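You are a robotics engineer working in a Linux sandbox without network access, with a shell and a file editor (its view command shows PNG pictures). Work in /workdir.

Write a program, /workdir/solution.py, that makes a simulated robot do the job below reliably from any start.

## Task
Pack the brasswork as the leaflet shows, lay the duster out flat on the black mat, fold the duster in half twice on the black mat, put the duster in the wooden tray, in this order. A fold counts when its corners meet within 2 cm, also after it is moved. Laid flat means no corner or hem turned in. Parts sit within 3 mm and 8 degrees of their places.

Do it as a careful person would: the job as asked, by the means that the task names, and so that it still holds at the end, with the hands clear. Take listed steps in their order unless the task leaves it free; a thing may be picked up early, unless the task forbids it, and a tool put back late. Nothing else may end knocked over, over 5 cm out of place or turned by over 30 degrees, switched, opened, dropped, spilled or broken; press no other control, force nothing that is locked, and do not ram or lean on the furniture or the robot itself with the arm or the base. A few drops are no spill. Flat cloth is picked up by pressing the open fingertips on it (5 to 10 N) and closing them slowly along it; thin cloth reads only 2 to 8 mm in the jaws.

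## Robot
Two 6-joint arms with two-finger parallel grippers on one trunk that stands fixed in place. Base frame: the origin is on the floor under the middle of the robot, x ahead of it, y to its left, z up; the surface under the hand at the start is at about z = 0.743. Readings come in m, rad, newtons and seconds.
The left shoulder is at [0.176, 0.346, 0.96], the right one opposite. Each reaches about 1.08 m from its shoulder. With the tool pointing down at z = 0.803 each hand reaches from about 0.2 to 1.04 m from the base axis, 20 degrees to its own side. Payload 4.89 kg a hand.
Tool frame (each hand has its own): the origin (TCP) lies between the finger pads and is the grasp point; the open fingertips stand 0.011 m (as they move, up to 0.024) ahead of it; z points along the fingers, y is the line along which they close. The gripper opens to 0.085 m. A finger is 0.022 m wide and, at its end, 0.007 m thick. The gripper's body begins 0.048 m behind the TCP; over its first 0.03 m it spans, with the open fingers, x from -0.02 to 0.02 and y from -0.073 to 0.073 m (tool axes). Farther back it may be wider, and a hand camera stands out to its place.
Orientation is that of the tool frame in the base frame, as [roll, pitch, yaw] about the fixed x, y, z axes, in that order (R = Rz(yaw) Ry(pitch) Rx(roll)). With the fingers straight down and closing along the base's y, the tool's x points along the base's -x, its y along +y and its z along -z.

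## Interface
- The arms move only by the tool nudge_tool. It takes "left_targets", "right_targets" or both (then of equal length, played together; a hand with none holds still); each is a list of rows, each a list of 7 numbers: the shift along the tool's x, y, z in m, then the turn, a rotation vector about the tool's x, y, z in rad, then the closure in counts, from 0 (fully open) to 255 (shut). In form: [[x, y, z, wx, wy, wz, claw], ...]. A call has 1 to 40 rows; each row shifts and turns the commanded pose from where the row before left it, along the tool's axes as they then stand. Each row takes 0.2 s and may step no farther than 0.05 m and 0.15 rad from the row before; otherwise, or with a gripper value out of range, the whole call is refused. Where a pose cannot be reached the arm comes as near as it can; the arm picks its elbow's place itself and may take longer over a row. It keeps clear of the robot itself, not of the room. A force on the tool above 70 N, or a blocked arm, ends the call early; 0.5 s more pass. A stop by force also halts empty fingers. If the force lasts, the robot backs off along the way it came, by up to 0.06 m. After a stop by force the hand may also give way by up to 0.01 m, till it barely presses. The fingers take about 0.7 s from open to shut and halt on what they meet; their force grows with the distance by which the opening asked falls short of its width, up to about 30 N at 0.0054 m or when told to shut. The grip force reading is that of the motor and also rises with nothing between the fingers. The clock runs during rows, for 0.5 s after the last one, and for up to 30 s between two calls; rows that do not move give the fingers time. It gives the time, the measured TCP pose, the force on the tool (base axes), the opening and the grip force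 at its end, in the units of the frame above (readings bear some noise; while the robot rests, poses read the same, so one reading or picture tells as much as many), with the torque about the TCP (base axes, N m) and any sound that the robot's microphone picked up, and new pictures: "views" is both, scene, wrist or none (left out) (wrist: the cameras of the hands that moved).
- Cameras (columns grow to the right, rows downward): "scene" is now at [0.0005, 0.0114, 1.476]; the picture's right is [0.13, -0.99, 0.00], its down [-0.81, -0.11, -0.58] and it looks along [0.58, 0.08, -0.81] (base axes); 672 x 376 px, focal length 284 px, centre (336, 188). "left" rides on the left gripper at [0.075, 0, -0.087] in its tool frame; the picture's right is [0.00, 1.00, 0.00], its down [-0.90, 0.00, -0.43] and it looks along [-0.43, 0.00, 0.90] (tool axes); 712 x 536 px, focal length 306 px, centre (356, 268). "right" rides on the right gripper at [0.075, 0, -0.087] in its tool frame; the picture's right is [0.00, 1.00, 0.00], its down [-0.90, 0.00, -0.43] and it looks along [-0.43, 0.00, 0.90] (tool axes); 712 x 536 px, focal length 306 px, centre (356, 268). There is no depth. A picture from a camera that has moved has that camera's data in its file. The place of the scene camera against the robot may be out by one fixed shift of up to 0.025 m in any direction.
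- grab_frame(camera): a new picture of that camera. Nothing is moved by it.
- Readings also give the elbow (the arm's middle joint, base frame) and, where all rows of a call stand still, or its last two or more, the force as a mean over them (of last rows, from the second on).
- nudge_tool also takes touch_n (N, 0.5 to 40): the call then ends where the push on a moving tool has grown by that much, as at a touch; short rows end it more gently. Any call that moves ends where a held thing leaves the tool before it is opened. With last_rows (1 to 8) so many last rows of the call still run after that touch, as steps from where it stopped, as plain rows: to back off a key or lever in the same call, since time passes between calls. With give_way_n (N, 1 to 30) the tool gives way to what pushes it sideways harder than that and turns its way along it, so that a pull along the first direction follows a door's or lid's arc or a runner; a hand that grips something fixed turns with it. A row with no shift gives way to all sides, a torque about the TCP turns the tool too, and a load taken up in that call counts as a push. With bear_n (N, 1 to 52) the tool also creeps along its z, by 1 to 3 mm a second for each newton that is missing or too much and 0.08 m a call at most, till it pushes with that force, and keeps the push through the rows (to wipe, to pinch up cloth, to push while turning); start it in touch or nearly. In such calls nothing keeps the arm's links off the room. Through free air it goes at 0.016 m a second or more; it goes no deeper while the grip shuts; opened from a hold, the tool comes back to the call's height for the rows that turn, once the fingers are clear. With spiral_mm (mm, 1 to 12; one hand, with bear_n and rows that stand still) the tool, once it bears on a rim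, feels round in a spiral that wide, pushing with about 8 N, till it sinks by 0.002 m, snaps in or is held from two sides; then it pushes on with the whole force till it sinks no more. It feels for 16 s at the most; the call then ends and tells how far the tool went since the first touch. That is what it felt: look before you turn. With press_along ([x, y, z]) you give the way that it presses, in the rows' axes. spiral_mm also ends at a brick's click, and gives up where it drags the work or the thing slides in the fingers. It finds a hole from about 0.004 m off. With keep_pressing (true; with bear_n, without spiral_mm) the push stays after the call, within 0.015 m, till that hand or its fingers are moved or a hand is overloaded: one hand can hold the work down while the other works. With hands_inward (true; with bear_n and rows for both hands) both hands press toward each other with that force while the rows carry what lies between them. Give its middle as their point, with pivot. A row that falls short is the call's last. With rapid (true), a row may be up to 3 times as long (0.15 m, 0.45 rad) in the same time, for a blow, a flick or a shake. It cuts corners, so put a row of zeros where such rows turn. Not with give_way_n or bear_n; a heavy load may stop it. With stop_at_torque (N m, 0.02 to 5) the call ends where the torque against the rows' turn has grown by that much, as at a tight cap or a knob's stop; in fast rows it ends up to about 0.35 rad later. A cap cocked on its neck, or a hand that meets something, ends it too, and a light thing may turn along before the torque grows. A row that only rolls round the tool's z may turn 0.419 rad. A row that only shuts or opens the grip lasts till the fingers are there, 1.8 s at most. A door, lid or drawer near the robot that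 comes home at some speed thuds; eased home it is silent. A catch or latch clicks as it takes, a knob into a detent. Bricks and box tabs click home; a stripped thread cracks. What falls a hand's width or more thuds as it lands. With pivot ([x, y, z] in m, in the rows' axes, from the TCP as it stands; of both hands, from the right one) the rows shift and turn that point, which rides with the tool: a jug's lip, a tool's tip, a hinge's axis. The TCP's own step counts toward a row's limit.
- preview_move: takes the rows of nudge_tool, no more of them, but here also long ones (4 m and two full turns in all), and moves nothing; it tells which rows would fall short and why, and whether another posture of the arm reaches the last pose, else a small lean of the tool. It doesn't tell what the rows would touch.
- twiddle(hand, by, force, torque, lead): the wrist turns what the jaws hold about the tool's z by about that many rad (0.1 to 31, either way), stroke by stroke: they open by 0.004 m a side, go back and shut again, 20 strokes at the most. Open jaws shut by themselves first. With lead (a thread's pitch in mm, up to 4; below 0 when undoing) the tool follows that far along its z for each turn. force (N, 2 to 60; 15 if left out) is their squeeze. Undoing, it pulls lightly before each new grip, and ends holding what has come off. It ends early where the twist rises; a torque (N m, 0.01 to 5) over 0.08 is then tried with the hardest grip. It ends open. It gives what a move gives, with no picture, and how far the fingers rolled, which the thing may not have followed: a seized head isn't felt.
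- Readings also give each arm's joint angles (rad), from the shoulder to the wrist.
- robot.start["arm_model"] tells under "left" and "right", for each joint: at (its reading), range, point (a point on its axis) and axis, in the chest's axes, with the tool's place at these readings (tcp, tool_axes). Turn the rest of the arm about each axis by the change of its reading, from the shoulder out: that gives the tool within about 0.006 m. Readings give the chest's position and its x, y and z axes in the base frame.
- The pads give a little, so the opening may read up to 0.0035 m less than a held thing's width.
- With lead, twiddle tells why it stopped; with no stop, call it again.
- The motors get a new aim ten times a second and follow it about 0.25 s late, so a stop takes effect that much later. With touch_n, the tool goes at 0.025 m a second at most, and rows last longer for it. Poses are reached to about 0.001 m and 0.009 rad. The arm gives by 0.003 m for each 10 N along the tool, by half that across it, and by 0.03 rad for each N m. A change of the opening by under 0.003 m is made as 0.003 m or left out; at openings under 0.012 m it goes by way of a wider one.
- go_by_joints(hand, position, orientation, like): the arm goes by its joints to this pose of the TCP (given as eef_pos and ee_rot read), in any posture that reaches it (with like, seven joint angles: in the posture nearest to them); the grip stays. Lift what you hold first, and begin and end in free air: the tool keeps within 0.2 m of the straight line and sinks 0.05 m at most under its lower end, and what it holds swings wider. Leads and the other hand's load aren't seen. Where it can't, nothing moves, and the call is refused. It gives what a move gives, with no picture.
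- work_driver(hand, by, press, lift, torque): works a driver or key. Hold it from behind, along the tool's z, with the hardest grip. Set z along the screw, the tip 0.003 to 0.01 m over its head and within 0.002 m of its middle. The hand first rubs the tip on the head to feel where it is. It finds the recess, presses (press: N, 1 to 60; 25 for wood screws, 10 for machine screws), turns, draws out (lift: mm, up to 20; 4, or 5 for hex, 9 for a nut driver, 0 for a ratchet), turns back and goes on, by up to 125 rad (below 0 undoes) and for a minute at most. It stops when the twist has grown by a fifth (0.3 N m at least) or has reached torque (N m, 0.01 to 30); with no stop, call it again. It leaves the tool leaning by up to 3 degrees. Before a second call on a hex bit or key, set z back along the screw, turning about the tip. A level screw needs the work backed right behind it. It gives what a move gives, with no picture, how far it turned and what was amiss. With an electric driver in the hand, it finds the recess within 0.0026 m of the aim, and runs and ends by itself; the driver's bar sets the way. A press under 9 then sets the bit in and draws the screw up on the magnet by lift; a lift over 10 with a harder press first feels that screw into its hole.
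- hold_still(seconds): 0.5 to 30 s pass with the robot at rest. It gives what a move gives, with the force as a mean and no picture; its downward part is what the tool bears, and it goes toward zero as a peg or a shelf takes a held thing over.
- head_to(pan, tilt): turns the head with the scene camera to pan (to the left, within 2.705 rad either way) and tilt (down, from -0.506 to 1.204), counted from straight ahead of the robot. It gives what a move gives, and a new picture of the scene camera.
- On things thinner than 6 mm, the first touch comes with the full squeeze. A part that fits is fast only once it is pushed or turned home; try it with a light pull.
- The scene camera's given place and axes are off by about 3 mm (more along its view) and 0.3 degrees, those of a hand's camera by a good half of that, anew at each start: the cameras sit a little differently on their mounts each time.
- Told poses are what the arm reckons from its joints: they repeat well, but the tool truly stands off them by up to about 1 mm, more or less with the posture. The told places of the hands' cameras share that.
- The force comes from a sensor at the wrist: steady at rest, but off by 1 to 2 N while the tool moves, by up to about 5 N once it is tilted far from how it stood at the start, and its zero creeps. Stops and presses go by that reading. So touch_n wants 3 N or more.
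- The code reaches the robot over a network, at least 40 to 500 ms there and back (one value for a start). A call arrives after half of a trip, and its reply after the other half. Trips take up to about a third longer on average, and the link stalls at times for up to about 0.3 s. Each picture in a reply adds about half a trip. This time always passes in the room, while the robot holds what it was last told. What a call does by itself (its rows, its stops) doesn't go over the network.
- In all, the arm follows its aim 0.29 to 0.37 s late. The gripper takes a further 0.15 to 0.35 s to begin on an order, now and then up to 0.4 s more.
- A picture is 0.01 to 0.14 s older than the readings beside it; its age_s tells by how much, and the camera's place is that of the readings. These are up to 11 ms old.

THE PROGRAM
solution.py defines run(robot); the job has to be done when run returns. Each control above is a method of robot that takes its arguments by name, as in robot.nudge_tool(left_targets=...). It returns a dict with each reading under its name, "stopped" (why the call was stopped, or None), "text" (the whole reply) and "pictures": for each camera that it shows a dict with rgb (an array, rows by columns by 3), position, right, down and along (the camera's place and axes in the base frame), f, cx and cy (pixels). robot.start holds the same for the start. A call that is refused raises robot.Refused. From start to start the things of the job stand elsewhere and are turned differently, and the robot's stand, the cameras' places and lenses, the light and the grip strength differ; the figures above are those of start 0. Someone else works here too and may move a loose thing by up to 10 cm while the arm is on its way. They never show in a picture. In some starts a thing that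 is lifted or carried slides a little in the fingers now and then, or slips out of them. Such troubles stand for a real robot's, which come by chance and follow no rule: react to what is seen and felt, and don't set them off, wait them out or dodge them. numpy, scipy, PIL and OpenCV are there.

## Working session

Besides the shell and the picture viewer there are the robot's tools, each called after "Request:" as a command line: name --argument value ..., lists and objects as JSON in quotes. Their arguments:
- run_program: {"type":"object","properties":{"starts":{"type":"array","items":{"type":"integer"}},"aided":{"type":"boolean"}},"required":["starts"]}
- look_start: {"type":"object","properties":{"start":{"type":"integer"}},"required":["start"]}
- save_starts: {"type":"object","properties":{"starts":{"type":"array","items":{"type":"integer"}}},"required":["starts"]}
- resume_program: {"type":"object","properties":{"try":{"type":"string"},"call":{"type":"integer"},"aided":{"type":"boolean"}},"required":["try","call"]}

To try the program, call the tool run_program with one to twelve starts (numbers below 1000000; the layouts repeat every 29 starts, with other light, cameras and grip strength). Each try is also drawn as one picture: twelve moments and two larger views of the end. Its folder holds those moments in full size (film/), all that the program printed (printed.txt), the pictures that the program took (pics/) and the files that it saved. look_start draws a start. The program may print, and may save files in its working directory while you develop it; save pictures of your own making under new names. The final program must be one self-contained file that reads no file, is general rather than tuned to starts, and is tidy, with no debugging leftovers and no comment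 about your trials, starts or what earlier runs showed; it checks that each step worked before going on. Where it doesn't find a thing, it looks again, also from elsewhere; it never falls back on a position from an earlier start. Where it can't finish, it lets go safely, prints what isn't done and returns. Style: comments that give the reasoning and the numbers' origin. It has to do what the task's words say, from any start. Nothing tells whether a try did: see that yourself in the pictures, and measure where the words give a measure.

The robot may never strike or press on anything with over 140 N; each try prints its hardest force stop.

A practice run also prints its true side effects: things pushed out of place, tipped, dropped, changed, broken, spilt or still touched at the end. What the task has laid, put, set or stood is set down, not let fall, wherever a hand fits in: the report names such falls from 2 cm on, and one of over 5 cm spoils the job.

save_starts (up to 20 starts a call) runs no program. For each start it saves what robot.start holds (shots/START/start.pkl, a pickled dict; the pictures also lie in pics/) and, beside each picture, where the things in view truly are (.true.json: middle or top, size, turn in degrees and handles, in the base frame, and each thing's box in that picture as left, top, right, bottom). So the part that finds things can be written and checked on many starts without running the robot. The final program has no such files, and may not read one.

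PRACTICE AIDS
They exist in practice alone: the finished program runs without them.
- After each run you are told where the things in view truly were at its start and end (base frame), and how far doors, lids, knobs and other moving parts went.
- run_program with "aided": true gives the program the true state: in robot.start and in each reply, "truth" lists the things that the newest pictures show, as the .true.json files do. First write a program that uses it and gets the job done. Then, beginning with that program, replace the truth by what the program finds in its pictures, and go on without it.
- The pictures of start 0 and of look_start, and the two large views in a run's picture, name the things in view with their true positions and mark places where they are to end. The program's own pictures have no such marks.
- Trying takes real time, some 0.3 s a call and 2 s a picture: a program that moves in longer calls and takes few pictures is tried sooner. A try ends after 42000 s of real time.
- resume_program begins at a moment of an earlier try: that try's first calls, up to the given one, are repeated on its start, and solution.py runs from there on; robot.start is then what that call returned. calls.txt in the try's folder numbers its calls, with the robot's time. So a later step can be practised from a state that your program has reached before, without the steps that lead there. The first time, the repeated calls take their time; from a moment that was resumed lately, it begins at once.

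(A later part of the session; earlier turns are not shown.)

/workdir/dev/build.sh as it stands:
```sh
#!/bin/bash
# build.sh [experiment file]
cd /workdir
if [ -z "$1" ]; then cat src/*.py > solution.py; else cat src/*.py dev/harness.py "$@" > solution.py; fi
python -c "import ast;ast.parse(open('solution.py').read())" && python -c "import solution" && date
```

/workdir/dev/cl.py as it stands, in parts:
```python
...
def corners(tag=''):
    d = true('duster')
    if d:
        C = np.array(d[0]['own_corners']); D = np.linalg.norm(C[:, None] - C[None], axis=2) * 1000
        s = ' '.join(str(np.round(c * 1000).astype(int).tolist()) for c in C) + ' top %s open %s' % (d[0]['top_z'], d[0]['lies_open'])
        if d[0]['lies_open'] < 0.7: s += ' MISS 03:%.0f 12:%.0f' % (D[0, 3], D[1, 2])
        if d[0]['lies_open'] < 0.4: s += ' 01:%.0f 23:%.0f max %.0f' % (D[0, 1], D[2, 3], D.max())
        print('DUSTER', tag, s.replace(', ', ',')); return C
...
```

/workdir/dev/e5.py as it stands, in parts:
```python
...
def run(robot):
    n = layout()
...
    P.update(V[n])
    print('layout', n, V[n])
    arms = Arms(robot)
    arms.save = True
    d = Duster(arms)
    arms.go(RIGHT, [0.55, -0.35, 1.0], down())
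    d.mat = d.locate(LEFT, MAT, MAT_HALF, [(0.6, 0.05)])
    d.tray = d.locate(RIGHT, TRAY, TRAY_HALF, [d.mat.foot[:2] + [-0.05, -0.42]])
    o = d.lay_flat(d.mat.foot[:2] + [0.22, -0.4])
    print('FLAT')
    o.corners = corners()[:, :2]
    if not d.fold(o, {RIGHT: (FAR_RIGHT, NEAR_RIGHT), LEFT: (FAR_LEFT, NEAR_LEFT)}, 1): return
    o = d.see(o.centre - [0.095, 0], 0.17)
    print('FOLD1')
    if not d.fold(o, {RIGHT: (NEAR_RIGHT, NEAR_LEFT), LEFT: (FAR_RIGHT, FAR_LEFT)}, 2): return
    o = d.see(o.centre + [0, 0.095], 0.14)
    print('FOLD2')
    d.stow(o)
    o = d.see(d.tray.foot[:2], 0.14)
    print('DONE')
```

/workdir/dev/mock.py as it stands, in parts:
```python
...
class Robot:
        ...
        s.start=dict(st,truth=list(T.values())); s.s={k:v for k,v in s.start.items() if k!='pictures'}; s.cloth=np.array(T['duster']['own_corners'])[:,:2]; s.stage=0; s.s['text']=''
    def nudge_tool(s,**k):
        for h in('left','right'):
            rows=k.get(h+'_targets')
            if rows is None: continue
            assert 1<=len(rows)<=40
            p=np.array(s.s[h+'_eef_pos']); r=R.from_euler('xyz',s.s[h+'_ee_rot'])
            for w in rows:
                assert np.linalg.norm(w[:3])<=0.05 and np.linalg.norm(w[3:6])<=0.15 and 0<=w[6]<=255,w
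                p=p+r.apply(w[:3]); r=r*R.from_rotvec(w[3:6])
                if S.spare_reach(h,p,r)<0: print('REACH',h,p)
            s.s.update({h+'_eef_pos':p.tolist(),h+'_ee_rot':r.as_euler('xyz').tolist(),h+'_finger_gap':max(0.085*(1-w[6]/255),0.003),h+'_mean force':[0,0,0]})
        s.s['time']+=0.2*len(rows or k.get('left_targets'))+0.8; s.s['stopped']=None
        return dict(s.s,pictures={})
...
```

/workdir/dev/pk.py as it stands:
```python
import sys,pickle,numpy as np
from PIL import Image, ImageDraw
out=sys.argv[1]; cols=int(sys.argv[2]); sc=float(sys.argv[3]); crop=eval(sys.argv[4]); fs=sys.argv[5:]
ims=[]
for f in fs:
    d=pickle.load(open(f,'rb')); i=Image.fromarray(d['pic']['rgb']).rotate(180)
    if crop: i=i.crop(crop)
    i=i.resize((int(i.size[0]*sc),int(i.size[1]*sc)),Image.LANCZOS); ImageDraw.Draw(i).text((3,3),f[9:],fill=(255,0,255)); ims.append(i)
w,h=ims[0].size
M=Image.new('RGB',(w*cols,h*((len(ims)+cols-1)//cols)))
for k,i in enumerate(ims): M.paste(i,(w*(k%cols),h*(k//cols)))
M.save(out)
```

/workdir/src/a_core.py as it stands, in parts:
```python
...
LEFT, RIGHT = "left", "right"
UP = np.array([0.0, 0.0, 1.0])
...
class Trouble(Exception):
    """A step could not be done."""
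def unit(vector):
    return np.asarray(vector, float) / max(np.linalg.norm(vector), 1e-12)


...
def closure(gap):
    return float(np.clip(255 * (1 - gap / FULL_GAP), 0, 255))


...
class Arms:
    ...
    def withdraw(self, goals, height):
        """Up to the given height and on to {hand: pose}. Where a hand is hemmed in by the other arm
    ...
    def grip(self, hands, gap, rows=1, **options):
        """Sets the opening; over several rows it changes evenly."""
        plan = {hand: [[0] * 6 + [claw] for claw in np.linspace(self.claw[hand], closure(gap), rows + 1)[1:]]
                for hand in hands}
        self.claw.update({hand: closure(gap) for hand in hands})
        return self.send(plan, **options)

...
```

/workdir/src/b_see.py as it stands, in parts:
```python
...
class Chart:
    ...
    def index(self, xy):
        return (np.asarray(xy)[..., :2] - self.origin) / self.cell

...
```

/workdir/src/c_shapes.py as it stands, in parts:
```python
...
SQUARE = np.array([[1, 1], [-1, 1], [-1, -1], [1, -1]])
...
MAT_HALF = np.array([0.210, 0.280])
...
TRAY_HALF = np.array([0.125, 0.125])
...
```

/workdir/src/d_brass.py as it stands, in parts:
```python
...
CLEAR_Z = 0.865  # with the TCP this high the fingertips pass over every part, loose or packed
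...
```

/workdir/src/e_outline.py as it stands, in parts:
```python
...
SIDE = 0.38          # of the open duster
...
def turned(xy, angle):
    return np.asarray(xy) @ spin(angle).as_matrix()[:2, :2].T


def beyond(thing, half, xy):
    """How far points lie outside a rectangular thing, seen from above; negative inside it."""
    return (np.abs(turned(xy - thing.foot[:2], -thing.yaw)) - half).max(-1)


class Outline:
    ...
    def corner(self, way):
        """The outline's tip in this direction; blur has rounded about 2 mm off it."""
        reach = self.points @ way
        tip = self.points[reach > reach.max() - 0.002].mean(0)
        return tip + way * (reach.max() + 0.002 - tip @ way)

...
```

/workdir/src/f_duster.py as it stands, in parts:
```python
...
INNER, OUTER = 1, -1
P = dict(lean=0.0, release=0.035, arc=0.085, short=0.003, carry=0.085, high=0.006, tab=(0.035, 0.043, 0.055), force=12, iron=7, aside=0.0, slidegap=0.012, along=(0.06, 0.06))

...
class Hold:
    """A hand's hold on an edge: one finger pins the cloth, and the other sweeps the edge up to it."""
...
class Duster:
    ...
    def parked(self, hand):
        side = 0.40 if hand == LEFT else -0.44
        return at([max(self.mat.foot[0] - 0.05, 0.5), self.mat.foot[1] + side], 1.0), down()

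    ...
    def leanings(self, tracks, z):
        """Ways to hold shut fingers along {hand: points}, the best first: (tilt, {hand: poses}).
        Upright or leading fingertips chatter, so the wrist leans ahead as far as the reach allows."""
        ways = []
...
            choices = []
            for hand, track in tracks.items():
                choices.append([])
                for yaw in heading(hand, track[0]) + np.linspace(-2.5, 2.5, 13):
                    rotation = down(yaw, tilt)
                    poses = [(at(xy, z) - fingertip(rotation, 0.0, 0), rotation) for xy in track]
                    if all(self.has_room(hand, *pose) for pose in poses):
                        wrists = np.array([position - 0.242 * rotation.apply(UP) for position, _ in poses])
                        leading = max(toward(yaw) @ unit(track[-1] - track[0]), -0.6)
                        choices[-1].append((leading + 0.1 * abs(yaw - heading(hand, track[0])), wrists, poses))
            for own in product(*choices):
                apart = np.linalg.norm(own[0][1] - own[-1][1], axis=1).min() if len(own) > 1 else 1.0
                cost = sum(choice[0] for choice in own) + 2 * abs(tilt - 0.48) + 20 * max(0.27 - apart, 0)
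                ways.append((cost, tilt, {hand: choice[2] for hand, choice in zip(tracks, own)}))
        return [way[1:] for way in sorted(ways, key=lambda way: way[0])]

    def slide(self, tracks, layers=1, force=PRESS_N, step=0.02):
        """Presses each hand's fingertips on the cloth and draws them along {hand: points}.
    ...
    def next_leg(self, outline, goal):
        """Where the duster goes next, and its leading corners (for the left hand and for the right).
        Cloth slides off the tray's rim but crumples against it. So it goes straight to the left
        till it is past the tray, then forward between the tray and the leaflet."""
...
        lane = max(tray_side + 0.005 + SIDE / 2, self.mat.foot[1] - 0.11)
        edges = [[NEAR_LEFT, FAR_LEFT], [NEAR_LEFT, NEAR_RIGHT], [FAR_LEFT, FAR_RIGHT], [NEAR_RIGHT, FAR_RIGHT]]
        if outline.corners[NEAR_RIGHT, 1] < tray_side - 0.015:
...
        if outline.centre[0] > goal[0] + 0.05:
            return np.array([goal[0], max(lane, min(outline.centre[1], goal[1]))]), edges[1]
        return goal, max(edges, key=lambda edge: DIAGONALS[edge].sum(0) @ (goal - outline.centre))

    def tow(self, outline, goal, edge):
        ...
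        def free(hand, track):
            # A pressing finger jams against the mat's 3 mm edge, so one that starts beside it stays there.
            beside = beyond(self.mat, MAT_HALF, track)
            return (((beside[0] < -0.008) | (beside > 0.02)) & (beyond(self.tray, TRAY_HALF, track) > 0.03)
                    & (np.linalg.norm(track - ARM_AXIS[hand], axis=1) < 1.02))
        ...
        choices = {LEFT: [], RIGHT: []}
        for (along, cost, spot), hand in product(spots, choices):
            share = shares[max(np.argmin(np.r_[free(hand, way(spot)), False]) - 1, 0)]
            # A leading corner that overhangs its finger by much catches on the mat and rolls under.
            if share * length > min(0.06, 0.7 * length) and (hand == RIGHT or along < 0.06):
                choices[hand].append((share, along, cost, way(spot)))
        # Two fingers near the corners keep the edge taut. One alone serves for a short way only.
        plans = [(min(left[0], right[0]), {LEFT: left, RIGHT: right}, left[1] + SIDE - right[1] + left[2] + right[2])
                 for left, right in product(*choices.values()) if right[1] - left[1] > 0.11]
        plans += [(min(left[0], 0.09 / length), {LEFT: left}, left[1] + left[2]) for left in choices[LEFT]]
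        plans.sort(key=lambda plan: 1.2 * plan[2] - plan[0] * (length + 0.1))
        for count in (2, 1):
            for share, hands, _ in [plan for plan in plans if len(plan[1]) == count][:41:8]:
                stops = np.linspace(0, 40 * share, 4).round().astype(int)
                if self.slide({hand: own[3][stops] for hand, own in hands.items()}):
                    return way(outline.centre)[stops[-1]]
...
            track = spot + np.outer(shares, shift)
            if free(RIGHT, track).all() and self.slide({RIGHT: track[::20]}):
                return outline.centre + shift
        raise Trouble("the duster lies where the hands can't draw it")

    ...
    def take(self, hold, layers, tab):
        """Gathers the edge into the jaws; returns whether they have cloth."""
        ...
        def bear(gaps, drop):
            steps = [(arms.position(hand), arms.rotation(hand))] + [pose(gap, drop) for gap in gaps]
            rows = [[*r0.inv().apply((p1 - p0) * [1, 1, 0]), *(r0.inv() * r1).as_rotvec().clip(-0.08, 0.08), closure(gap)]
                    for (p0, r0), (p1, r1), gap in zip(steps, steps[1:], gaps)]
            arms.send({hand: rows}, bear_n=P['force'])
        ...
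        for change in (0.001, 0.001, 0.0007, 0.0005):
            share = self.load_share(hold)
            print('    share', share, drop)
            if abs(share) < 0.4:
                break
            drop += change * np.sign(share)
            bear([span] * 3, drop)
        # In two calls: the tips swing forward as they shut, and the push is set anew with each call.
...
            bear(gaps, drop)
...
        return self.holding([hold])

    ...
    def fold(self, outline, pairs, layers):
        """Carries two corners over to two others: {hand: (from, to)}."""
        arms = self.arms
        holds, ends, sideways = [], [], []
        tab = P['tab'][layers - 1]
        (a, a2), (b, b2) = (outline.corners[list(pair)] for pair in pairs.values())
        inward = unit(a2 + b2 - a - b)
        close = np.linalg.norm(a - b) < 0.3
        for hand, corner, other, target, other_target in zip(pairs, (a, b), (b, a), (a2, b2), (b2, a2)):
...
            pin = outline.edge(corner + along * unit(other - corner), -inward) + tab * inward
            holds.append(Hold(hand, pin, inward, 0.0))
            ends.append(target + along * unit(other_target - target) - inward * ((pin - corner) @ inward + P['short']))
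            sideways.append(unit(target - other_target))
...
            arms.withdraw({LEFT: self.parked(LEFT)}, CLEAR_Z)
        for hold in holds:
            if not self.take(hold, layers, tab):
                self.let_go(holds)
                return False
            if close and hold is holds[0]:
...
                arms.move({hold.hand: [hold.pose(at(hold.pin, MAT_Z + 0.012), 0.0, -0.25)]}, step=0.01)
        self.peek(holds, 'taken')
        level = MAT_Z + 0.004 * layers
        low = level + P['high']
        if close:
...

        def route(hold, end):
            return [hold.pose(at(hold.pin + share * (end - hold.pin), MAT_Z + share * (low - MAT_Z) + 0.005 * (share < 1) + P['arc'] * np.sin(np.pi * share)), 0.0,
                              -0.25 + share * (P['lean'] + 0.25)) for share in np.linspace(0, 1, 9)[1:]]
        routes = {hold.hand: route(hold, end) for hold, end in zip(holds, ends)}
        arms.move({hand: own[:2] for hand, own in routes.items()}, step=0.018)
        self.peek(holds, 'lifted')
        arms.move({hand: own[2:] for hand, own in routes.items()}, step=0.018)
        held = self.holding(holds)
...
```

```bash
cd /workdir; python - <<'E'
p='src/f_duster.py'; s=open(p).read()
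s=s.replace("slidegap=0.012, way=(0.7, 0.7), far=0.07)","slidegap=0.012, along=(0.06, 0.06))").replace("tab=(0.037, 0.045, 0.065), force=14","tab=(0.035, 0.043, 0.055), force=12").replace("short=0.008","short=0.003")
s=s.replace("for tilt in (0.3, 0.45, 0.6):","for tilt in (0.45, 0.6, 0.3):").replace("+ 2 * tilt + 20","+ 2 * abs(tilt - 0.48) + 20")
s=s.replace("""        tray_side = self.tray.foot[1] + turned(SQUARE * TRAY_HALF, self.tray.yaw)[:, 1].max()
""","""        tray_back, tray_side = self.tray.foot[:2] + turned(SQUARE * TRAY_HALF, self.tray.yaw).max(0)
""")
s=s.replace("""            return np.array([outline.corners[edges[1], 0].max() + SIDE / 2, lane]), edges[0]
""","""            near = outline.corners[edges[1], 0]
            return np.array([np.clip(tray_back + 0.03, near.mean(), near.max()) + SIDE / 2, lane]), edges[0]
""")
s=s.replace("if right[1] - left[1] > 0.235]","if right[1] - left[1] > 0.11]").replace("0.7 * plan[2] - plan[0]","1.2 * plan[2] - plan[0]")
s=s.replace("[:17:4]:","[:41:8]:")
a=s.index("        # No finger gets at the first corner."); b=s.index("        raise Trouble(\"the duster lies where the hands can't draw it\")")
s=s[:a]+'''        # No finger gets at the first corner. Drawn along its other diagonal, the duster lets it trail
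        # out; drawn from nearer the edge's middle, it also turns toward square.
        shift = (0.07 + max(beyond(self.mat, MAT_HALF, start), 0) / 2) * unit(end - outline.centre)
        wanted = SIDE * np.clip(0.8 - outline.yaw, 0.5, 0.8)
        for _, _, spot in sorted(spots[1::2], key=lambda spot: abs(spot[0] - wanted)):
            track = spot + np.outer(shares, shift)
            if free(RIGHT, track).all() and self.slide({RIGHT: track[::20]}):
                return outline.centre + shift
'''+s[b:]
s=s.replace("""        for gaps in np.split(np.linspace(span, 0, 15)[1:], 2):
            bear(gaps, drop)
        arms.grip([hand], 0.0, rows=2)
""","""        for gaps in np.split(np.linspace(span, 0.013, 11)[1:], 2):
            bear(gaps, drop)
        # The push is eased for the last stretch, where the pads would otherwise jam the cloth on the mat.
        arms.claw[hand] = closure(0.013)
        arms.shift({hand: 0.0002 * P['force'] * UP})
        arms.grip([hand], 0.0, rows=3)
""")
s=s.replace("            along = 0.028\n","            along = P['along'][layers - 1] if corner[0] < other[0] or not close else 0.025\n")
s=s.replace("            holds.append(Hold(hand, pin, inward, 0.0))","            holds.append(Hold(hand, pin, inward, 0.0))")
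s=s.replace("""                hold.pitch = 0.45
""","""                hold.pitch = 0.45 + 3 * (P['along'][1] - 0.028)
""")
s=s.replace("""            holds[0].pitch, holds[1].pitch = 0.28, -0.22
""","""            holds[0].pitch, holds[1].pitch = 0.28 + 2 * (P['along'][1] - 0.028), -0.22 - 2 * (P['along'][1] - 0.028)
""")
s=s.replace("""        for hold in holds:
            if not self.take(hold, layers, tab):""","""        if close and P['along'][1] > 0.07:
            holds, ends, close = holds[:1], ends[:1], False
            arms.withdraw({LEFT: self.parked(LEFT)}, CLEAR_Z)
        for hold in holds:
            if not self.take(hold, layers, tab):""")
open(p,'w').write(s)
p='dev/e5.py'; s=open(p).read()
a=s.index("    key = n"); b=s.index("    P.update(V[n])")
s=s[:a]+'''    V = {1: dict(along=(0.045, 0.045)), 2: dict(along=(0.06, 0.06)), 4: dict(along=(0.08, 0.08)), 6: dict(along=(0.045, 0.045), iron=0, carry=0.06),
         7: dict(along=(0.06, 0.06), iron=0, carry=0.06), 10: dict(along=(0.1, 0.08), carry=0.06), 24: dict(along=(0.045, 0.045), tab=(0.031, 0.038, 0.045)),
         15: dict(along=(0.06, 0.06), tab=(0.031, 0.038, 0.045)), 20: dict(along=(0.08, 0.075), tab=(0.031, 0.038, 0.045)), 23: dict(along=(0.06, 0.06), lean=0.4, carry=0.11),
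         26: dict(along=(0.018, 0.018), tab=(0.031, 0.038, 0.045)), 16: dict(along=(0.07, 0.06), lean=-0.3, carry=0.11)}
'''+s[b:]
open(p,'w').write(s)
E
dev/build.sh dev/cl.py dev/e5.py; for n in 23 24 26 20; do python dev/mock.py $n; grep -E "^SLIDE" /tmp/mock/log.txt | cut -c1-120; done
```

```text
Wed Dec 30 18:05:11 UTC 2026
DONE
t=207.4
SLIDE {'r': ([0.988, -0.226], [1.042, -0.181])} () {}
SLIDE {'l': ([0.773, -0.155], [0.772, 0.132]), 'r': ([0.924, -0.169], [0.923, 0.118])} () {}
SLIDE {'l': ([0.772, 0.118], [0.77, 0.159])} () {}
SLIDE {'l': ([0.774, 0.162], [0.516, 0.162]), 'r': ([0.774, -0.155], [0.516, -0.155])} () {}
SLIDE {'l': ([0.513, 0.159], [0.513, 0.222]), 'r': ([0.846, 0.159], [0.845, 0.222])} () {}
DONE
t=175.6
SLIDE {'l': ([0.746, -0.19], [0.745, 0.094]), 'r': ([0.941, -0.211], [0.94, 0.093])} () {}
SLIDE {'l': ([0.751, 0.099], [0.516, 0.106]), 'r': ([0.751, -0.218], [0.516, -0.211])} () {}
SLIDE {'l': ([0.513, 0.103], [0.513, 0.172]), 'r': ([0.846, 0.103], [0.845, 0.173])} () {}
DONE
t=205.2
SLIDE {'r': ([0.727, -0.186], [0.769, -0.084])} () {}
SLIDE {'l': ([0.597, -0.093], [0.595, 0.16]), 'r': ([0.899, -0.093], [0.898, 0.16])} () {}
SLIDE {'l': ([0.599, 0.164], [0.315, 0.164]), 'r': ([0.599, -0.153], [0.315, -0.154])} () {}
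SLIDE {'l': ([0.313, 0.16], [0.312, 0.222]), 'r': ([0.646, 0.16], [0.645, 0.223])} () {}
DONE
t=179.6
SLIDE {'r': ([0.903, -0.249], [0.953, -0.184])} () {}
SLIDE {'l': ([0.732, -0.191], [0.731, 0.108]), 'r': ([0.929, -0.191], [0.927, 0.108])} () {}
SLIDE {'l': ([0.734, 0.111], [0.465, 0.111]), 'r': ([0.734, -0.205], [0.465, -0.205])} () {}
SLIDE {'l': ([0.463, 0.108], [0.462, 0.172]), 'r': ([0.796, 0.108], [0.795, 0.172])} () {}
```

Request:
run_program --starts '[1,2,4,6,7,10,24,15,20,23,26,16]' --aided true

```text
start 1: the program ran to its end; ended at 224 s after 126 calls; force stops 0; side effects: none; picture: runs/020_start1/film.png
truly, at the start (base frame, m): engine lamp middle [0.48, 0.574, 0.773], turned -112.0 degrees; safety valve middle [0.472, 0.479, 0.769], turned -158.0 degrees; engine lamp middle [0.632, 0.635, 0.773], turned 27.0 degrees; grease cup middle [0.566, 0.459, 0.758], turned 110.0 degrees; whistle middle [0.549, 0.4, 0.777], turned 80.0 degrees; grease cup middle [0.529, 0.702, 0.758], turned -57.0 degrees; duster middle [0.857, -0.337, 0.744], its own corners [[0.682, -0.125, 0.745], [0.653, -0.486, 0.746], [1.02, -0.545, 0.741], [1.059, -0.165, 0.741]], 100% lying open; black mat top [0.635, 0.1, 0.743], turned 90.0 degrees; brass tray top [0.57, -0.339, 0.745], turned -90.0 degrees; carrying block middle [0.67, 0.495, 0.752], turned -90.0 degrees; wooden tray middle [0.57, -0.339, 0.754], turned -90.0 degrees; leaflet middle [0.989, 0.446, 0.873], turned -93.0 degrees
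truly, at the end (base frame, m): grease cup middle [0.566, 0.459, 0.758], turned 110.0 degrees; whistle middle [0.549, 0.4, 0.777], turned 80.0 degrees; duster middle [0.57, -0.315, 0.751], its own corners [[0.478, -0.219, 0.762], [0.488, -0.236, 0.761], [0.491, -0.222, 0.76], [0.484, -0.229, 0.749]], 25% lying open; black mat top [0.635, 0.1, 0.743], turned 90.0 degrees; brass tray top [0.57, -0.339, 0.745], turned -90.0 degrees; wooden tray middle [0.57, -0.339, 0.754], turned -90.0 degrees; carrying block middle [0.67, 0.495, 0.752], turned -90.0 degrees; leaflet middle [0.989, 0.446, 0.873], turned -93.0 degrees

start 2: the program ran to its end; ended at 227 s after 125 calls; force stops 0; side effects: none; picture: runs/020_start2/film.png
truly, at the start (base frame, m): engine lamp middle [0.463, 0.373, 0.773], turned 7.0 degrees; safety valve middle [0.609, 0.577, 0.769], turned 143.0 degrees; engine lamp middle [0.435, 0.439, 0.773], turned 40.0 degrees; grease cup middle [0.364, 0.313, 0.758], turned -40.0 degrees; whistle middle [0.529, 0.459, 0.777], turned -87.0 degrees; grease cup middle [0.396, 0.367, 0.758], turned 4.0 degrees; duster middle [0.822, -0.454, 0.742], its own corners [[0.67, -0.223, 0.744], [0.603, -0.588, 0.762], [0.964, -0.677, 0.74], [1.04, -0.303, 0.741]], 100% lying open; black mat top [0.585, 0.0, 0.743], turned 90.0 degrees; brass tray top [0.518, -0.453, 0.745], turned -87.0 degrees; carrying block middle [0.62, 0.395, 0.752], turned -90.0 degrees; wooden tray middle [0.518, -0.453, 0.754], turned -87.0 degrees; leaflet middle [0.933, 0.425, 0.873], turned -88.0 degrees
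truly, at the end (base frame, m): engine lamp middle [0.463, 0.373, 0.773], turned 7.0 degrees; grease cup middle [0.364, 0.313, 0.758], turned -40.0 degrees; duster middle [0.514, -0.433, 0.752], its own corners [[0.415, -0.339, 0.757], [0.435, -0.359, 0.756], [0.444, -0.342, 0.756], [0.42, -0.347, 0.752]], 26% lying open; black mat top [0.585, 0.0, 0.743], turned 90.0 degrees; brass tray top [0.518, -0.453, 0.745], turned -87.0 degrees; wooden tray middle [0.518, -0.453, 0.754], turned -87.0 degrees; carrying block middle [0.62, 0.395, 0.752], turned -90.0 degrees; leaflet middle [0.933, 0.425, 0.873], turned -88.0 degrees

start 4: the program ran to its end; ended at 190 s after 116 calls; force stops 1, the hardest at 80 N; side effects: none; picture: runs/020_start4/film.png
truly, at the start (base frame, m): engine lamp middle [0.419, 0.571, 0.773], turned 125.0 degrees; safety valve middle [0.44, 0.414, 0.769], turned 178.0 degrees; engine lamp middle [0.485, 0.655, 0.773], turned -94.0 degrees; grease cup middle [0.354, 0.447, 0.758], turned -2.0 degrees; grease cup middle [0.46, 0.498, 0.758], turned 38.0 degrees; duster middle [0.732, -0.321, 0.745], its own corners [[0.533, -0.141, 0.744], [0.544, -0.498, 0.741], [0.921, -0.507, 0.741], [0.911, -0.125, 0.741]], 100% lying open; black mat top [0.535, 0.1, 0.743], turned 90.0 degrees; brass tray top [0.47, -0.32, 0.745], turned -90.0 degrees; carrying block middle [0.57, 0.495, 0.752], turned -90.0 degrees; leaflet middle [0.889, 0.449, 0.873], turned -87.0 degrees; wooden tray middle [0.47, -0.32, 0.754], turned -90.0 degrees
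truly, at the end (base frame, m): safety valve middle [0.44, 0.414, 0.769], turned 178.0 degrees; grease cup middle [0.46, 0.498, 0.758], turned 38.0 degrees; duster middle [0.472, -0.297, 0.753], its own corners [[0.395, -0.199, 0.785], [0.38, -0.23, 0.749], [0.398, -0.203, 0.762], [0.395, -0.207, 0.754]], 26% lying open; black mat top [0.535, 0.1, 0.743], turned 90.0 degrees; brass tray top [0.47, -0.32, 0.745], turned -90.0 degrees; wooden tray middle [0.47, -0.32, 0.754], turned -90.0 degrees; carrying block middle [0.57, 0.495, 0.752], turned -90.0 degrees; leaflet middle [0.889, 0.449, 0.873], turned -87.0 degrees

start 6: the program ran to its end; ended at 222 s after 124 calls; force stops 0; side effects: none; picture: runs/020_start6/film.png
truly, at the start (base frame, m): engine lamp middle [0.362, 0.587, 0.773], turned -53.0 degrees; safety valve middle [0.429, 0.679, 0.769], turned 62.0 degrees; engine lamp middle [0.459, 0.452, 0.773], turned -114.0 degrees; grease cup middle [0.396, 0.433, 0.758], turned -38.0 degrees; whistle middle [0.612, 0.66, 0.777], turned -85.0 degrees; grease cup middle [0.362, 0.488, 0.758], turned -110.0 degrees; duster middle [0.749, -0.333, 0.744], its own corners [[0.542, -0.159, 0.744], [0.572, -0.518, 0.751], [0.946, -0.509, 0.741], [0.915, -0.128, 0.741]], 99% lying open; black mat top [0.535, 0.1, 0.743], turned 90.0 degrees; brass tray top [0.473, -0.367, 0.745], turned -91.0 degrees; carrying block middle [0.57, 0.495, 0.752], turned -90.0 degrees; wooden tray middle [0.473, -0.367, 0.754], turned -91.0 degrees; leaflet middle [0.885, 0.465, 0.873], turned -92.0 degrees
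truly, at the end (base frame, m): engine lamp middle [0.459, 0.452, 0.773], turned -114.0 degrees; grease cup middle [0.396, 0.433, 0.758], turned -38.0 degrees; duster middle [0.475, -0.353, 0.752], its own corners [[0.39, -0.248, 0.746], [0.402, -0.264, 0.759], [0.404, -0.251, 0.754], [0.398, -0.261, 0.748]], 25% lying open; black mat top [0.535, 0.1, 0.743], turned 90.0 degrees; brass tray top [0.473, -0.367, 0.745], turned -91.0 degrees; wooden tray middle [0.473, -0.367, 0.754], turned -91.0 degrees; carrying block middle [0.57, 0.495, 0.752], turned -90.0 degrees; leaflet middle [0.885, 0.465, 0.873], turned -92.0 degrees

start 7: the program ran to its end; ended at 221 s after 123 calls; force stops 0; side effects: none; picture: runs/020_start7/film.png
truly, at the start (base frame, m): engine lamp middle [0.529, 0.445, 0.773], turned 14.0 degrees; safety valve middle [0.569, 0.644, 0.769], turned 71.0 degrees; engine lamp middle [0.723, 0.606, 0.773], turned -178.0 degrees; grease cup middle [0.514, 0.52, 0.758], turned 92.0 degrees; whistle middle [0.475, 0.617, 0.777], turned 109.0 degrees; grease cup middle [0.443, 0.457, 0.758], turned -164.0 degrees; duster middle [0.853, -0.369, 0.744], its own corners [[0.678, -0.157, 0.744], [0.649, -0.531, 0.769], [1.016, -0.578, 0.741], [1.055, -0.198, 0.741]], 100% lying open; black mat top [0.635, 0.05, 0.743], turned 90.0 degrees; brass tray top [0.562, -0.402, 0.745], turned -94.0 degrees; carrying block middle [0.67, 0.445, 0.752], turned -90.0 degrees; wooden tray middle [0.562, -0.402, 0.754], turned -94.0 degrees; leaflet middle [0.967, 0.444, 0.873], turned -92.0 degrees
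truly, at the end (base frame, m): engine lamp middle [0.529, 0.445, 0.773], turned 14.0 degrees; duster middle [0.552, -0.394, 0.751], its own corners [[0.469, -0.277, 0.746], [0.558, -0.465, 0.773], [0.493, -0.278, 0.754], [0.471, -0.289, 0.753]], 27% lying open; black mat top [0.635, 0.05, 0.743], turned 90.0 degrees; brass tray top [0.562, -0.402, 0.745], turned -94.0 degrees; wooden tray middle [0.562, -0.402, 0.754], turned -94.0 degrees; carrying block middle [0.67, 0.445, 0.752], turned -90.0 degrees; leaflet middle [0.967, 0.444, 0.873], turned -92.0 degrees

start 10: the program ran to its end; ended at 200 s after 111 calls; force stops 0; side effects: none; picture: runs/020_start10/film.png
truly, at the start (base frame, m): engine lamp middle [0.419, 0.443, 0.773], turned 170.0 degrees; safety valve middle [0.498, 0.36, 0.769], turned 169.0 degrees; engine lamp middle [0.424, 0.545, 0.773], turned -157.0 degrees; grease cup middle [0.389, 0.334, 0.758], turned -97.0 degrees; whistle middle [0.621, 0.533, 0.777], turned 23.0 degrees; grease cup middle [0.525, 0.533, 0.758], turned -178.0 degrees; duster middle [0.843, -0.4, 0.741], its own corners [[0.63, -0.224, 0.744], [0.67, -0.604, 0.741], [1.047, -0.571, 0.741], [1.007, -0.191, 0.741]], 100% lying open; black mat top [0.585, 0.0, 0.743], turned 90.0 degrees; brass tray top [0.51, -0.448, 0.745], turned -84.0 degrees; carrying block middle [0.62, 0.395, 0.752], turned -90.0 degrees; leaflet middle [0.916, 0.353, 0.873], turned -90.0 degrees; wooden tray middle [0.51, -0.448, 0.754], turned -84.0 degrees
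truly, at the end (base frame, m): safety valve middle [0.498, 0.36, 0.769], turned 169.0 degrees; grease cup middle [0.389, 0.334, 0.758], turned -97.0 degrees; duster middle [0.514, -0.441, 0.752], its own corners [[0.415, -0.346, 0.746], [0.426, -0.365, 0.751], [0.429, -0.35, 0.748], [0.493, -0.39, 0.748]], 24% lying open; black mat top [0.585, 0.0, 0.743], turned 90.0 degrees; brass tray top [0.51, -0.448, 0.745], turned -84.0 degrees; wooden tray middle [0.51, -0.448, 0.754], turned -84.0 degrees; carrying block middle [0.62, 0.395, 0.752], turned -90.0 degrees; leaflet middle [0.916, 0.353, 0.873], turned -90.0 degrees

start 24: the program ran to its end; ended at 215 s after 130 calls; force stops 0; side effects: none; picture: runs/020_start24/film.png
truly, at the start (base frame, m): engine lamp middle [0.504, 0.612, 0.773], turned -156.0 degrees; safety valve middle [0.596, 0.399, 0.769], turned 42.0 degrees; engine lamp middle [0.59, 0.606, 0.773], turned 119.0 degrees; grease cup middle [0.505, 0.375, 0.758], turned 171.0 degrees; whistle middle [0.586, 0.491, 0.777], turned 38.0 degrees; grease cup middle [0.512, 0.431, 0.758], turned 180.0 degrees; duster middle [0.9, -0.373, 0.743], its own corners [[0.725, -0.16, 0.744], [0.698, -0.531, 0.767], [1.064, -0.581, 0.741], [1.101, -0.201, 0.741]], 100% lying open; black mat top [0.685, 0.05, 0.743], turned 90.0 degrees; brass tray top [0.608, -0.398, 0.745], turned -86.0 degrees; wooden tray middle [0.608, -0.398, 0.754], turned -86.0 degrees; carrying block middle [0.72, 0.445, 0.752], turned -90.0 degrees
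truly, at the end (base frame, m): safety valve middle [0.596, 0.399, 0.769], turned 42.0 degrees; grease cup middle [0.505, 0.375, 0.758], turned 171.0 degrees; duster middle [0.609, -0.374, 0.752], its own corners [[0.529, -0.277, 0.784], [0.538, -0.313, 0.752], [0.545, -0.283, 0.779], [0.534, -0.294, 0.779]], 27% lying open; black mat top [0.685, 0.05, 0.743], turned 90.0 degrees; brass tray top [0.608, -0.398, 0.745], turned -86.0 degrees; wooden tray middle [0.608, -0.398, 0.754], turned -86.0 degrees; carrying block middle [0.72, 0.445, 0.752], turned -90.0 degrees; leaflet middle [1.023, 0.473, 0.873], turned -85.0 degrees

start 15: the program ran to its end; ended at 229 s after 136 calls; force stops 0; side effects: none; picture: runs/020_start15/film.png
truly, at the start (base frame, m): engine lamp middle [0.482, 0.479, 0.773], turned 91.0 degrees; safety valve middle [0.475, 0.422, 0.769], turned -103.0 degrees; engine lamp middle [0.45, 0.649, 0.773], turned -25.0 degrees; grease cup middle [0.415, 0.421, 0.758], turned -158.0 degrees; whistle middle [0.572, 0.619, 0.777], turned -104.0 degrees; grease cup middle [0.493, 0.537, 0.758], turned -82.0 degrees; duster middle [0.813, -0.326, 0.743], its own corners [[0.579, -0.204, 0.748], [0.675, -0.554, 0.741], [1.041, -0.461, 0.741], [0.94, -0.093, 0.741]], 100% lying open; black mat top [0.585, 0.1, 0.743], turned 90.0 degrees; brass tray top [0.508, -0.343, 0.745], turned -93.0 degrees; carrying block middle [0.62, 0.495, 0.752], turned -90.0 degrees; wooden tray middle [0.508, -0.343, 0.754], turned -93.0 degrees; leaflet middle [0.942, 0.432, 0.873], turned -88.0 degrees
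truly, at the end (base frame, m): engine lamp middle [0.482, 0.479, 0.773], turned 91.0 degrees; safety valve middle [0.475, 0.422, 0.769], turned -103.0 degrees; grease cup middle [0.415, 0.421, 0.758], turned -158.0 degrees; duster middle [0.507, -0.326, 0.751], its own corners [[0.419, -0.219, 0.758], [0.423, -0.246, 0.756], [0.438, -0.231, 0.751], [0.418, -0.231, 0.749]], 26% lying open; black mat top [0.585, 0.1, 0.743], turned 90.0 degrees; brass tray top [0.508, -0.343, 0.745], turned -93.0 degrees; wooden tray middle [0.508, -0.343, 0.754], turned -93.0 degrees; carrying block middle [0.62, 0.495, 0.752], turned -90.0 degrees; leaflet middle [0.942, 0.432, 0.873], turned -88.0 degrees

start 20: the program ran to its end; ended at 211 s after 125 calls; force stops 1, the hardest at 87 N; side effects: none; picture: runs/020_start20/film.png
truly, at the start (base frame, m): engine lamp middle [0.502, 0.42, 0.773], turned -6.0 degrees; safety valve middle [0.564, 0.425, 0.769], turned 55.0 degrees; engine lamp middle [0.579, 0.587, 0.773], turned 145.0 degrees; grease cup middle [0.446, 0.41, 0.758], turned 60.0 degrees; whistle middle [0.561, 0.368, 0.777], turned -162.0 degrees; grease cup middle [0.478, 0.497, 0.758], turned -121.0 degrees; duster middle [0.851, -0.42, 0.744], its own corners [[0.643, -0.254, 0.762], [0.68, -0.621, 0.74], [1.057, -0.587, 0.741], [1.01, -0.208, 0.741]], 100% lying open; black mat top [0.635, 0.05, 0.743], turned 90.0 degrees; brass tray top [0.57, -0.37, 0.745], turned -90.0 degrees; carrying block middle [0.67, 0.445, 0.752], turned -90.0 degrees; wooden tray middle [0.57, -0.37, 0.754], turned -90.0 degrees; leaflet middle [0.961, 0.447, 0.873], turned -81.0 degrees
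truly, at the end (base frame, m): engine lamp middle [0.502, 0.42, 0.773], turned -6.0 degrees; safety valve middle [0.564, 0.425, 0.769], turned 55.0 degrees; whistle middle [0.561, 0.368, 0.777], turned -162.0 degrees; duster middle [0.571, -0.352, 0.751], its own corners [[0.478, -0.251, 0.753], [0.492, -0.279, 0.754], [0.485, -0.262, 0.751], [0.479, -0.262, 0.749]], 26% lying open; black mat top [0.635, 0.05, 0.743], turned 90.0 degrees; brass tray top [0.57, -0.37, 0.745], turned -90.0 degrees; wooden tray middle [0.57, -0.37, 0.754], turned -90.0 degrees; carrying block middle [0.67, 0.445, 0.752], turned -90.0 degrees; leaflet middle [0.961, 0.447, 0.873], turned -81.0 degrees

start 23: the program ran to its end; ended at 234 s after 147 calls; force stops 0; side effects: none; picture: runs/020_start23/film.png
truly, at the start (base frame, m): engine lamp middle [0.514, 0.622, 0.773], turned -114.0 degrees; safety valve middle [0.609, 0.436, 0.769], turned 35.0 degrees; engine lamp middle [0.609, 0.559, 0.773], turned 37.0 degrees; grease cup middle [0.507, 0.494, 0.758], turned 44.0 degrees; whistle middle [0.523, 0.431, 0.777], turned 124.0 degrees; grease cup middle [0.68, 0.632, 0.758], turned 111.0 degrees; duster middle [0.888, -0.383, 0.744], its own corners [[0.718, -0.172, 0.766], [0.679, -0.54, 0.741], [1.054, -0.584, 0.727], [1.087, -0.208, 0.741]], 100% lying open; black mat top [0.685, 0.1, 0.743], turned 90.0 degrees; brass tray top [0.62, -0.32, 0.745], turned -90.0 degrees; wooden tray middle [0.62, -0.32, 0.754], turned -90.0 degrees; carrying block middle [0.72, 0.495, 0.752], turned -90.0 degrees
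truly, at the end (base frame, m): safety valve middle [0.609, 0.436, 0.769], turned 35.0 degrees; whistle middle [0.523, 0.431, 0.777], turned 124.0 degrees; duster middle [0.617, -0.305, 0.752], its own corners [[0.532, -0.207, 0.746], [0.546, -0.205, 0.76], [0.551, -0.2, 0.772], [0.536, -0.239, 0.748]], 26% lying open; black mat top [0.685, 0.1, 0.743], turned 90.0 degrees; brass tray top [0.62, -0.32, 0.745], turned -90.0 degrees; wooden tray middle [0.62, -0.32, 0.754], turned -90.0 degrees; carrying block middle [0.72, 0.495, 0.752], turned -90.0 degrees; leaflet middle [1.028, 0.494, 0.873], turned -86.0 degrees

start 26: the program ran to its end; ended at 232 s after 137 calls; force stops 1, the hardest at 92 N; side effects: none; picture: runs/020_start26/film.png
truly, at the start (base frame, m): engine lamp middle [0.348, 0.651, 0.773], turned 162.0 degrees; safety valve middle [0.332, 0.441, 0.769], turned -143.0 degrees; engine lamp middle [0.34, 0.513, 0.773], turned 178.0 degrees; grease cup middle [0.526, 0.661, 0.758], turned 102.0 degrees; whistle middle [0.32, 0.578, 0.777], turned 64.0 degrees; grease cup middle [0.401, 0.485, 0.758], turned -1.0 degrees; duster middle [0.722, -0.365, 0.742], its own corners [[0.481, -0.262, 0.746], [0.615, -0.583, 0.703], [0.965, -0.47, 0.741], [0.818, -0.118, 0.741]], 100% lying open; black mat top [0.485, 0.1, 0.743], turned 90.0 degrees; brass tray top [0.42, -0.32, 0.745], turned -90.0 degrees; carrying block middle [0.52, 0.495, 0.752], turned -90.0 degrees; leaflet middle [0.791, 0.487, 0.873], turned -76.0 degrees; wooden tray middle [0.42, -0.32, 0.754], turned -90.0 degrees
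truly, at the end (base frame, m): safety valve middle [0.332, 0.441, 0.769], turned -143.0 degrees; grease cup middle [0.401, 0.485, 0.758], turned -1.0 degrees; duster middle [0.423, -0.308, 0.751], its own corners [[0.334, -0.201, 0.761], [0.438, -0.391, 0.782], [0.336, -0.212, 0.759], [0.325, -0.209, 0.754]], 27% lying open; black mat top [0.485, 0.1, 0.743], turned 90.0 degrees; brass tray top [0.42, -0.32, 0.745], turned -90.0 degrees; wooden tray middle [0.42, -0.32, 0.754], turned -90.0 degrees; carrying block middle [0.52, 0.495, 0.752], turned -90.0 degrees; leaflet middle [0.791, 0.487, 0.873], turned -76.0 degrees

start 16: the program ran to its end; ended at 248 s after 124 calls; force stops 0; side effects: none; picture: runs/020_start16/film.png
truly, at the start (base frame, m): engine lamp middle [0.494, 0.459, 0.773], turned 120.0 degrees; safety valve middle [0.473, 0.343, 0.769], turned 154.0 degrees; engine lamp middle [0.511, 0.54, 0.773], turned -167.0 degrees; grease cup middle [0.409, 0.321, 0.758], turned 36.0 degrees; whistle middle [0.532, 0.328, 0.777], turned -9.0 degrees; grease cup middle [0.572, 0.554, 0.758], turned 154.0 degrees; duster middle [0.822, -0.441, 0.743], its own corners [[0.702, -0.192, 0.744], [0.59, -0.546, 0.77], [0.934, -0.681, 0.739], [1.058, -0.32, 0.741]], 100% lying open; black mat top [0.585, 0.0, 0.743], turned 90.0 degrees; brass tray top [0.52, -0.42, 0.745], turned -90.0 degrees; carrying block middle [0.62, 0.395, 0.752], turned -90.0 degrees; wooden tray middle [0.52, -0.42, 0.754], turned -90.0 degrees; leaflet middle [0.91, 0.358, 0.873], turned -84.0 degrees
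truly, at the end (base frame, m): safety valve middle [0.473, 0.343, 0.769], turned 154.0 degrees; grease cup middle [0.409, 0.321, 0.758], turned 36.0 degrees; whistle middle [0.532, 0.328, 0.777], turned -9.0 degrees; duster middle [0.518, -0.404, 0.751], its own corners [[0.419, -0.314, 0.746], [0.448, -0.315, 0.754], [0.438, -0.302, 0.751], [0.424, -0.321, 0.748]], 27% lying open; black mat top [0.585, 0.0, 0.743], turned 90.0 degrees; brass tray top [0.52, -0.42, 0.745], turned -90.0 degrees; wooden tray middle [0.52, -0.42, 0.754], turned -90.0 degrees; carrying block middle [0.62, 0.395, 0.752], turned -90.0 degrees; leaflet middle [0.91, 0.358, 0.873], turned -84.0 degrees
```

```bash
cd /workdir; cat > dev/rel.py <<'E'
"""corner offsets relative to corner 0 (and 2 relative to 1 after the first fold), per stage"""
import sys,re,numpy as np
for D in sys.argv[1:]:
    L=open(D+'/log.txt').read().split('\n'); out=[]; last=None; head=''
    f=lambda v:'(%d,%d,%d)'%tuple(v)
    for l in L:
        if l.startswith('layout'): head=l.replace("'",'')
        if l.startswith('DUSTER'): last=np.array([eval(x) for x in re.findall(r'\[[-\d,]+\]',l)])
        if l.startswith('FOLD1'): out.append('F1 c3%s c2%s'%(f(last[3]-last[0]),f(last[2]-last[1])))
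        if l.startswith(('FOLD2','DONE')): out.append(l[:5]+' '+' '.join(f(last[k]-last[0]) for k in (1,2,3))+' z0 %d'%last[0,2])
        if l.startswith(('TAKE F','FOLD F')) or 'Trouble' in l: out.append(l[:40])
    print(D[5:],head[7:],'\n    ',' | '.join(out))
E
python dev/rel.py runs/020_start{26,1,6,24,2,7,15,23,16,4,20,10}; grep -H -B1 "force on the t" runs/020_start*/log.txt | sed "s/nudge_tool//; s/'press_along.*\]}/PA}/; s/(the read.*//" | cut -c6-250; for D in runs/020*; do echo -n "$(sed -n '1,/^FLAT/p' $D/log.txt | grep -c '^SLID True') "; done
```

```text
020_start26 26 {along: (0.018, 0.018), tab: (0.031, 0.038, 0.045)} 
     F1 c3(-13,-14,11) c2(0,-7,9) | FOLD2 (97,-188,28) (-2,-14,12) (-11,-16,6) z0 744 | DONE (104,-190,21) (2,-11,-2) (-9,-8,-7) z0 761
020_start1 1 {along: (0.045, 0.045)} 
     F1 c3(6,-5,9) c2(0,1,2) | FOLD2 (13,-11,16) (16,5,5) (6,-4,2) z0 744 | DONE (10,-17,-1) (13,-3,-2) (6,-10,-13) z0 762
020_start6 6 {along: (0.045, 0.045), iron: 0, carry: 0.06} 
     F1 c3(11,-7,12) c2(5,2,7) | FOLD2 (6,-1,11) (13,5,6) (9,-7,2) z0 744 | DONE (12,-16,13) (14,-3,8) (8,-13,2) z0 746
020_start24 24 {along: (0.045, 0.045), tab: (0.031, 0.038, 0.045)} 
     F1 c3(20,-18,22) c2(-1,0,3) | FOLD2 (14,-36,6) (15,5,10) (10,-12,18) z0 744 | DONE (9,-36,-32) (16,-6,-5) (5,-17,-5) z0 784
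020_start2 2 {along: (0.06, 0.06)} 
     F1 c3(7,-5,6) c2(2,2,2) | FOLD2 (14,-2,11) (24,8,0) (7,-5,2) z0 744 | DONE (20,-20,-1) (29,-3,-1) (5,-8,-5) z0 757
020_start7 7 {along: (0.06, 0.06), iron: 0, carry: 0.06} 
     F1 c3(4,-5,16) c2(-7,3,1) | FOLD2 (108,-179,18) (23,8,5) (4,-6,13) z0 744 | DONE (89,-188,27) (24,-1,8) (2,-12,7) z0 746
020_start15 15 {along: (0.06, 0.06), tab: (0.031, 0.038, 0.045)} 
     F1 c3(-1,-11,5) c2(7,15,2) | FOLD2 (8,-13,7) (19,-3,3) (-1,-11,2) z0 744 | DONE (4,-27,-2) (19,-12,-7) (-1,-12,-9) z0 758
020_start23 23 {along: (0.06, 0.06), lean: 0.4, carry: 0.11} 
     F1 c3(8,-5,5) c2(-3,2,1) | FOLD2 (24,-16,37) (7,11,4) (3,-15,3) z0 744 | DONE (14,2,14) (19,7,26) (4,-32,2) z0 746
020_start16 16 {along: (0.07, 0.06), lean: -0.3, carry: 0.11} 
     F1 c3(3,-4,2) c2(-8,4,1) | FOLD2 (22,7,8) (14,12,0) (4,-4,2) z0 744 | DONE (29,-1,8) (19,12,5) (5,-7,2) z0 746
020_start4 4 {along: (0.08, 0.08)} 
     F1 c3(4,-6,2) c2(0,2,2) | FOLD2 (55,-124,4) (4,1,3) (4,-6,2) z0 744 | DONE (-15,-31,-36) (3,-4,-23) (0,-8,-31) z0 785
020_start20 20 {along: (0.08, 0.075), tab: (0.031, 0.038, 0.045)} 
     F1 c3(2,-7,2) c2(-4,3,1) | FOLD2 (13,-4,8) (5,11,3) (1,-4,2) z0 744 | DONE (14,-28,1) (7,-11,-2) (1,-11,-4) z0 753
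020_start10 10 {along: (0.1, 0.08), carry: 0.06} 
     F1 c3(75,-46,11) c2(4,-1,1) | FOLD2 (8,-8,3) (9,3,1) (73,-38,2) z0 744 | DONE (11,-19,5) (14,-4,2) (78,-44,2) z0 746
020_start20/log.txt-  #42   L[5] [0.4672 0.1181 0.7722] F[-1.5, 0.8, -1.5] gap 0.0116 R[5] [0.7952 0.1131 0.7722] F[0.0, 0.3, -0.9] gap 0.0124 t=68.2
020_start20/log.txt:  #43  {'bear_n': 7, PA} L[3] [0.4662 0.1194 0.7709] F[-0.3, 0.8, 0.0] gap 0.0116 R[3] [0.7952 0.1132 0.7715] F[0.0, -0.8, -0.6] gap 0.0119 t=69.7 STOP: stopped in row 3 (left hand): the force on the tool passed its limit at 

020_start26/log.txt-  #86  {'bear_n': 12} R[5] [ 0.3213 -0.117   0.7679] F[-1.2, -5.1, 13.6] gap 0.0293 t=145.6
020_start26/log.txt:  #87  {'bear_n': 12} R[5] [ 0.3211 -0.1088  0.7716] F[-1.8, -1.5, 0.4] gap 0.0096 t=147.6 STOP: stopped in row 5 (right hand): the force on the tool passed its limit at 92 N 

020_start4/log.txt-  #82   R[1] [ 0.4232 -0.1074  0.7685] F[-9.8, -2.8, 11.7] gap 0.0122 t=133.2
020_start4/log.txt:  #83   R[3] [ 0.4232 -0.1078  0.7697] F[-0.3, -0.5, 1.4] gap 0.0084 t=134.2 STOP: stopped in row 1 (right hand): the force on the tool passed its limit at 80 N 
3 3 4 3 3 4 5 3 4 3 3 3 
```

```bash
cd /workdir; F=""; for n in 1 6 2 15 16 20 4 10; do F="$F runs/020_start$n/$(grep -B2 '^FOLD2' runs/020_start$n/log.txt | grep -o 'SEE v[0-9]*' | cut -c5-).pkl"; done; python dev/pk.py dev/m.png 4 1.0 "(200,240,520,536)" $F
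```

```text
(no output)
```

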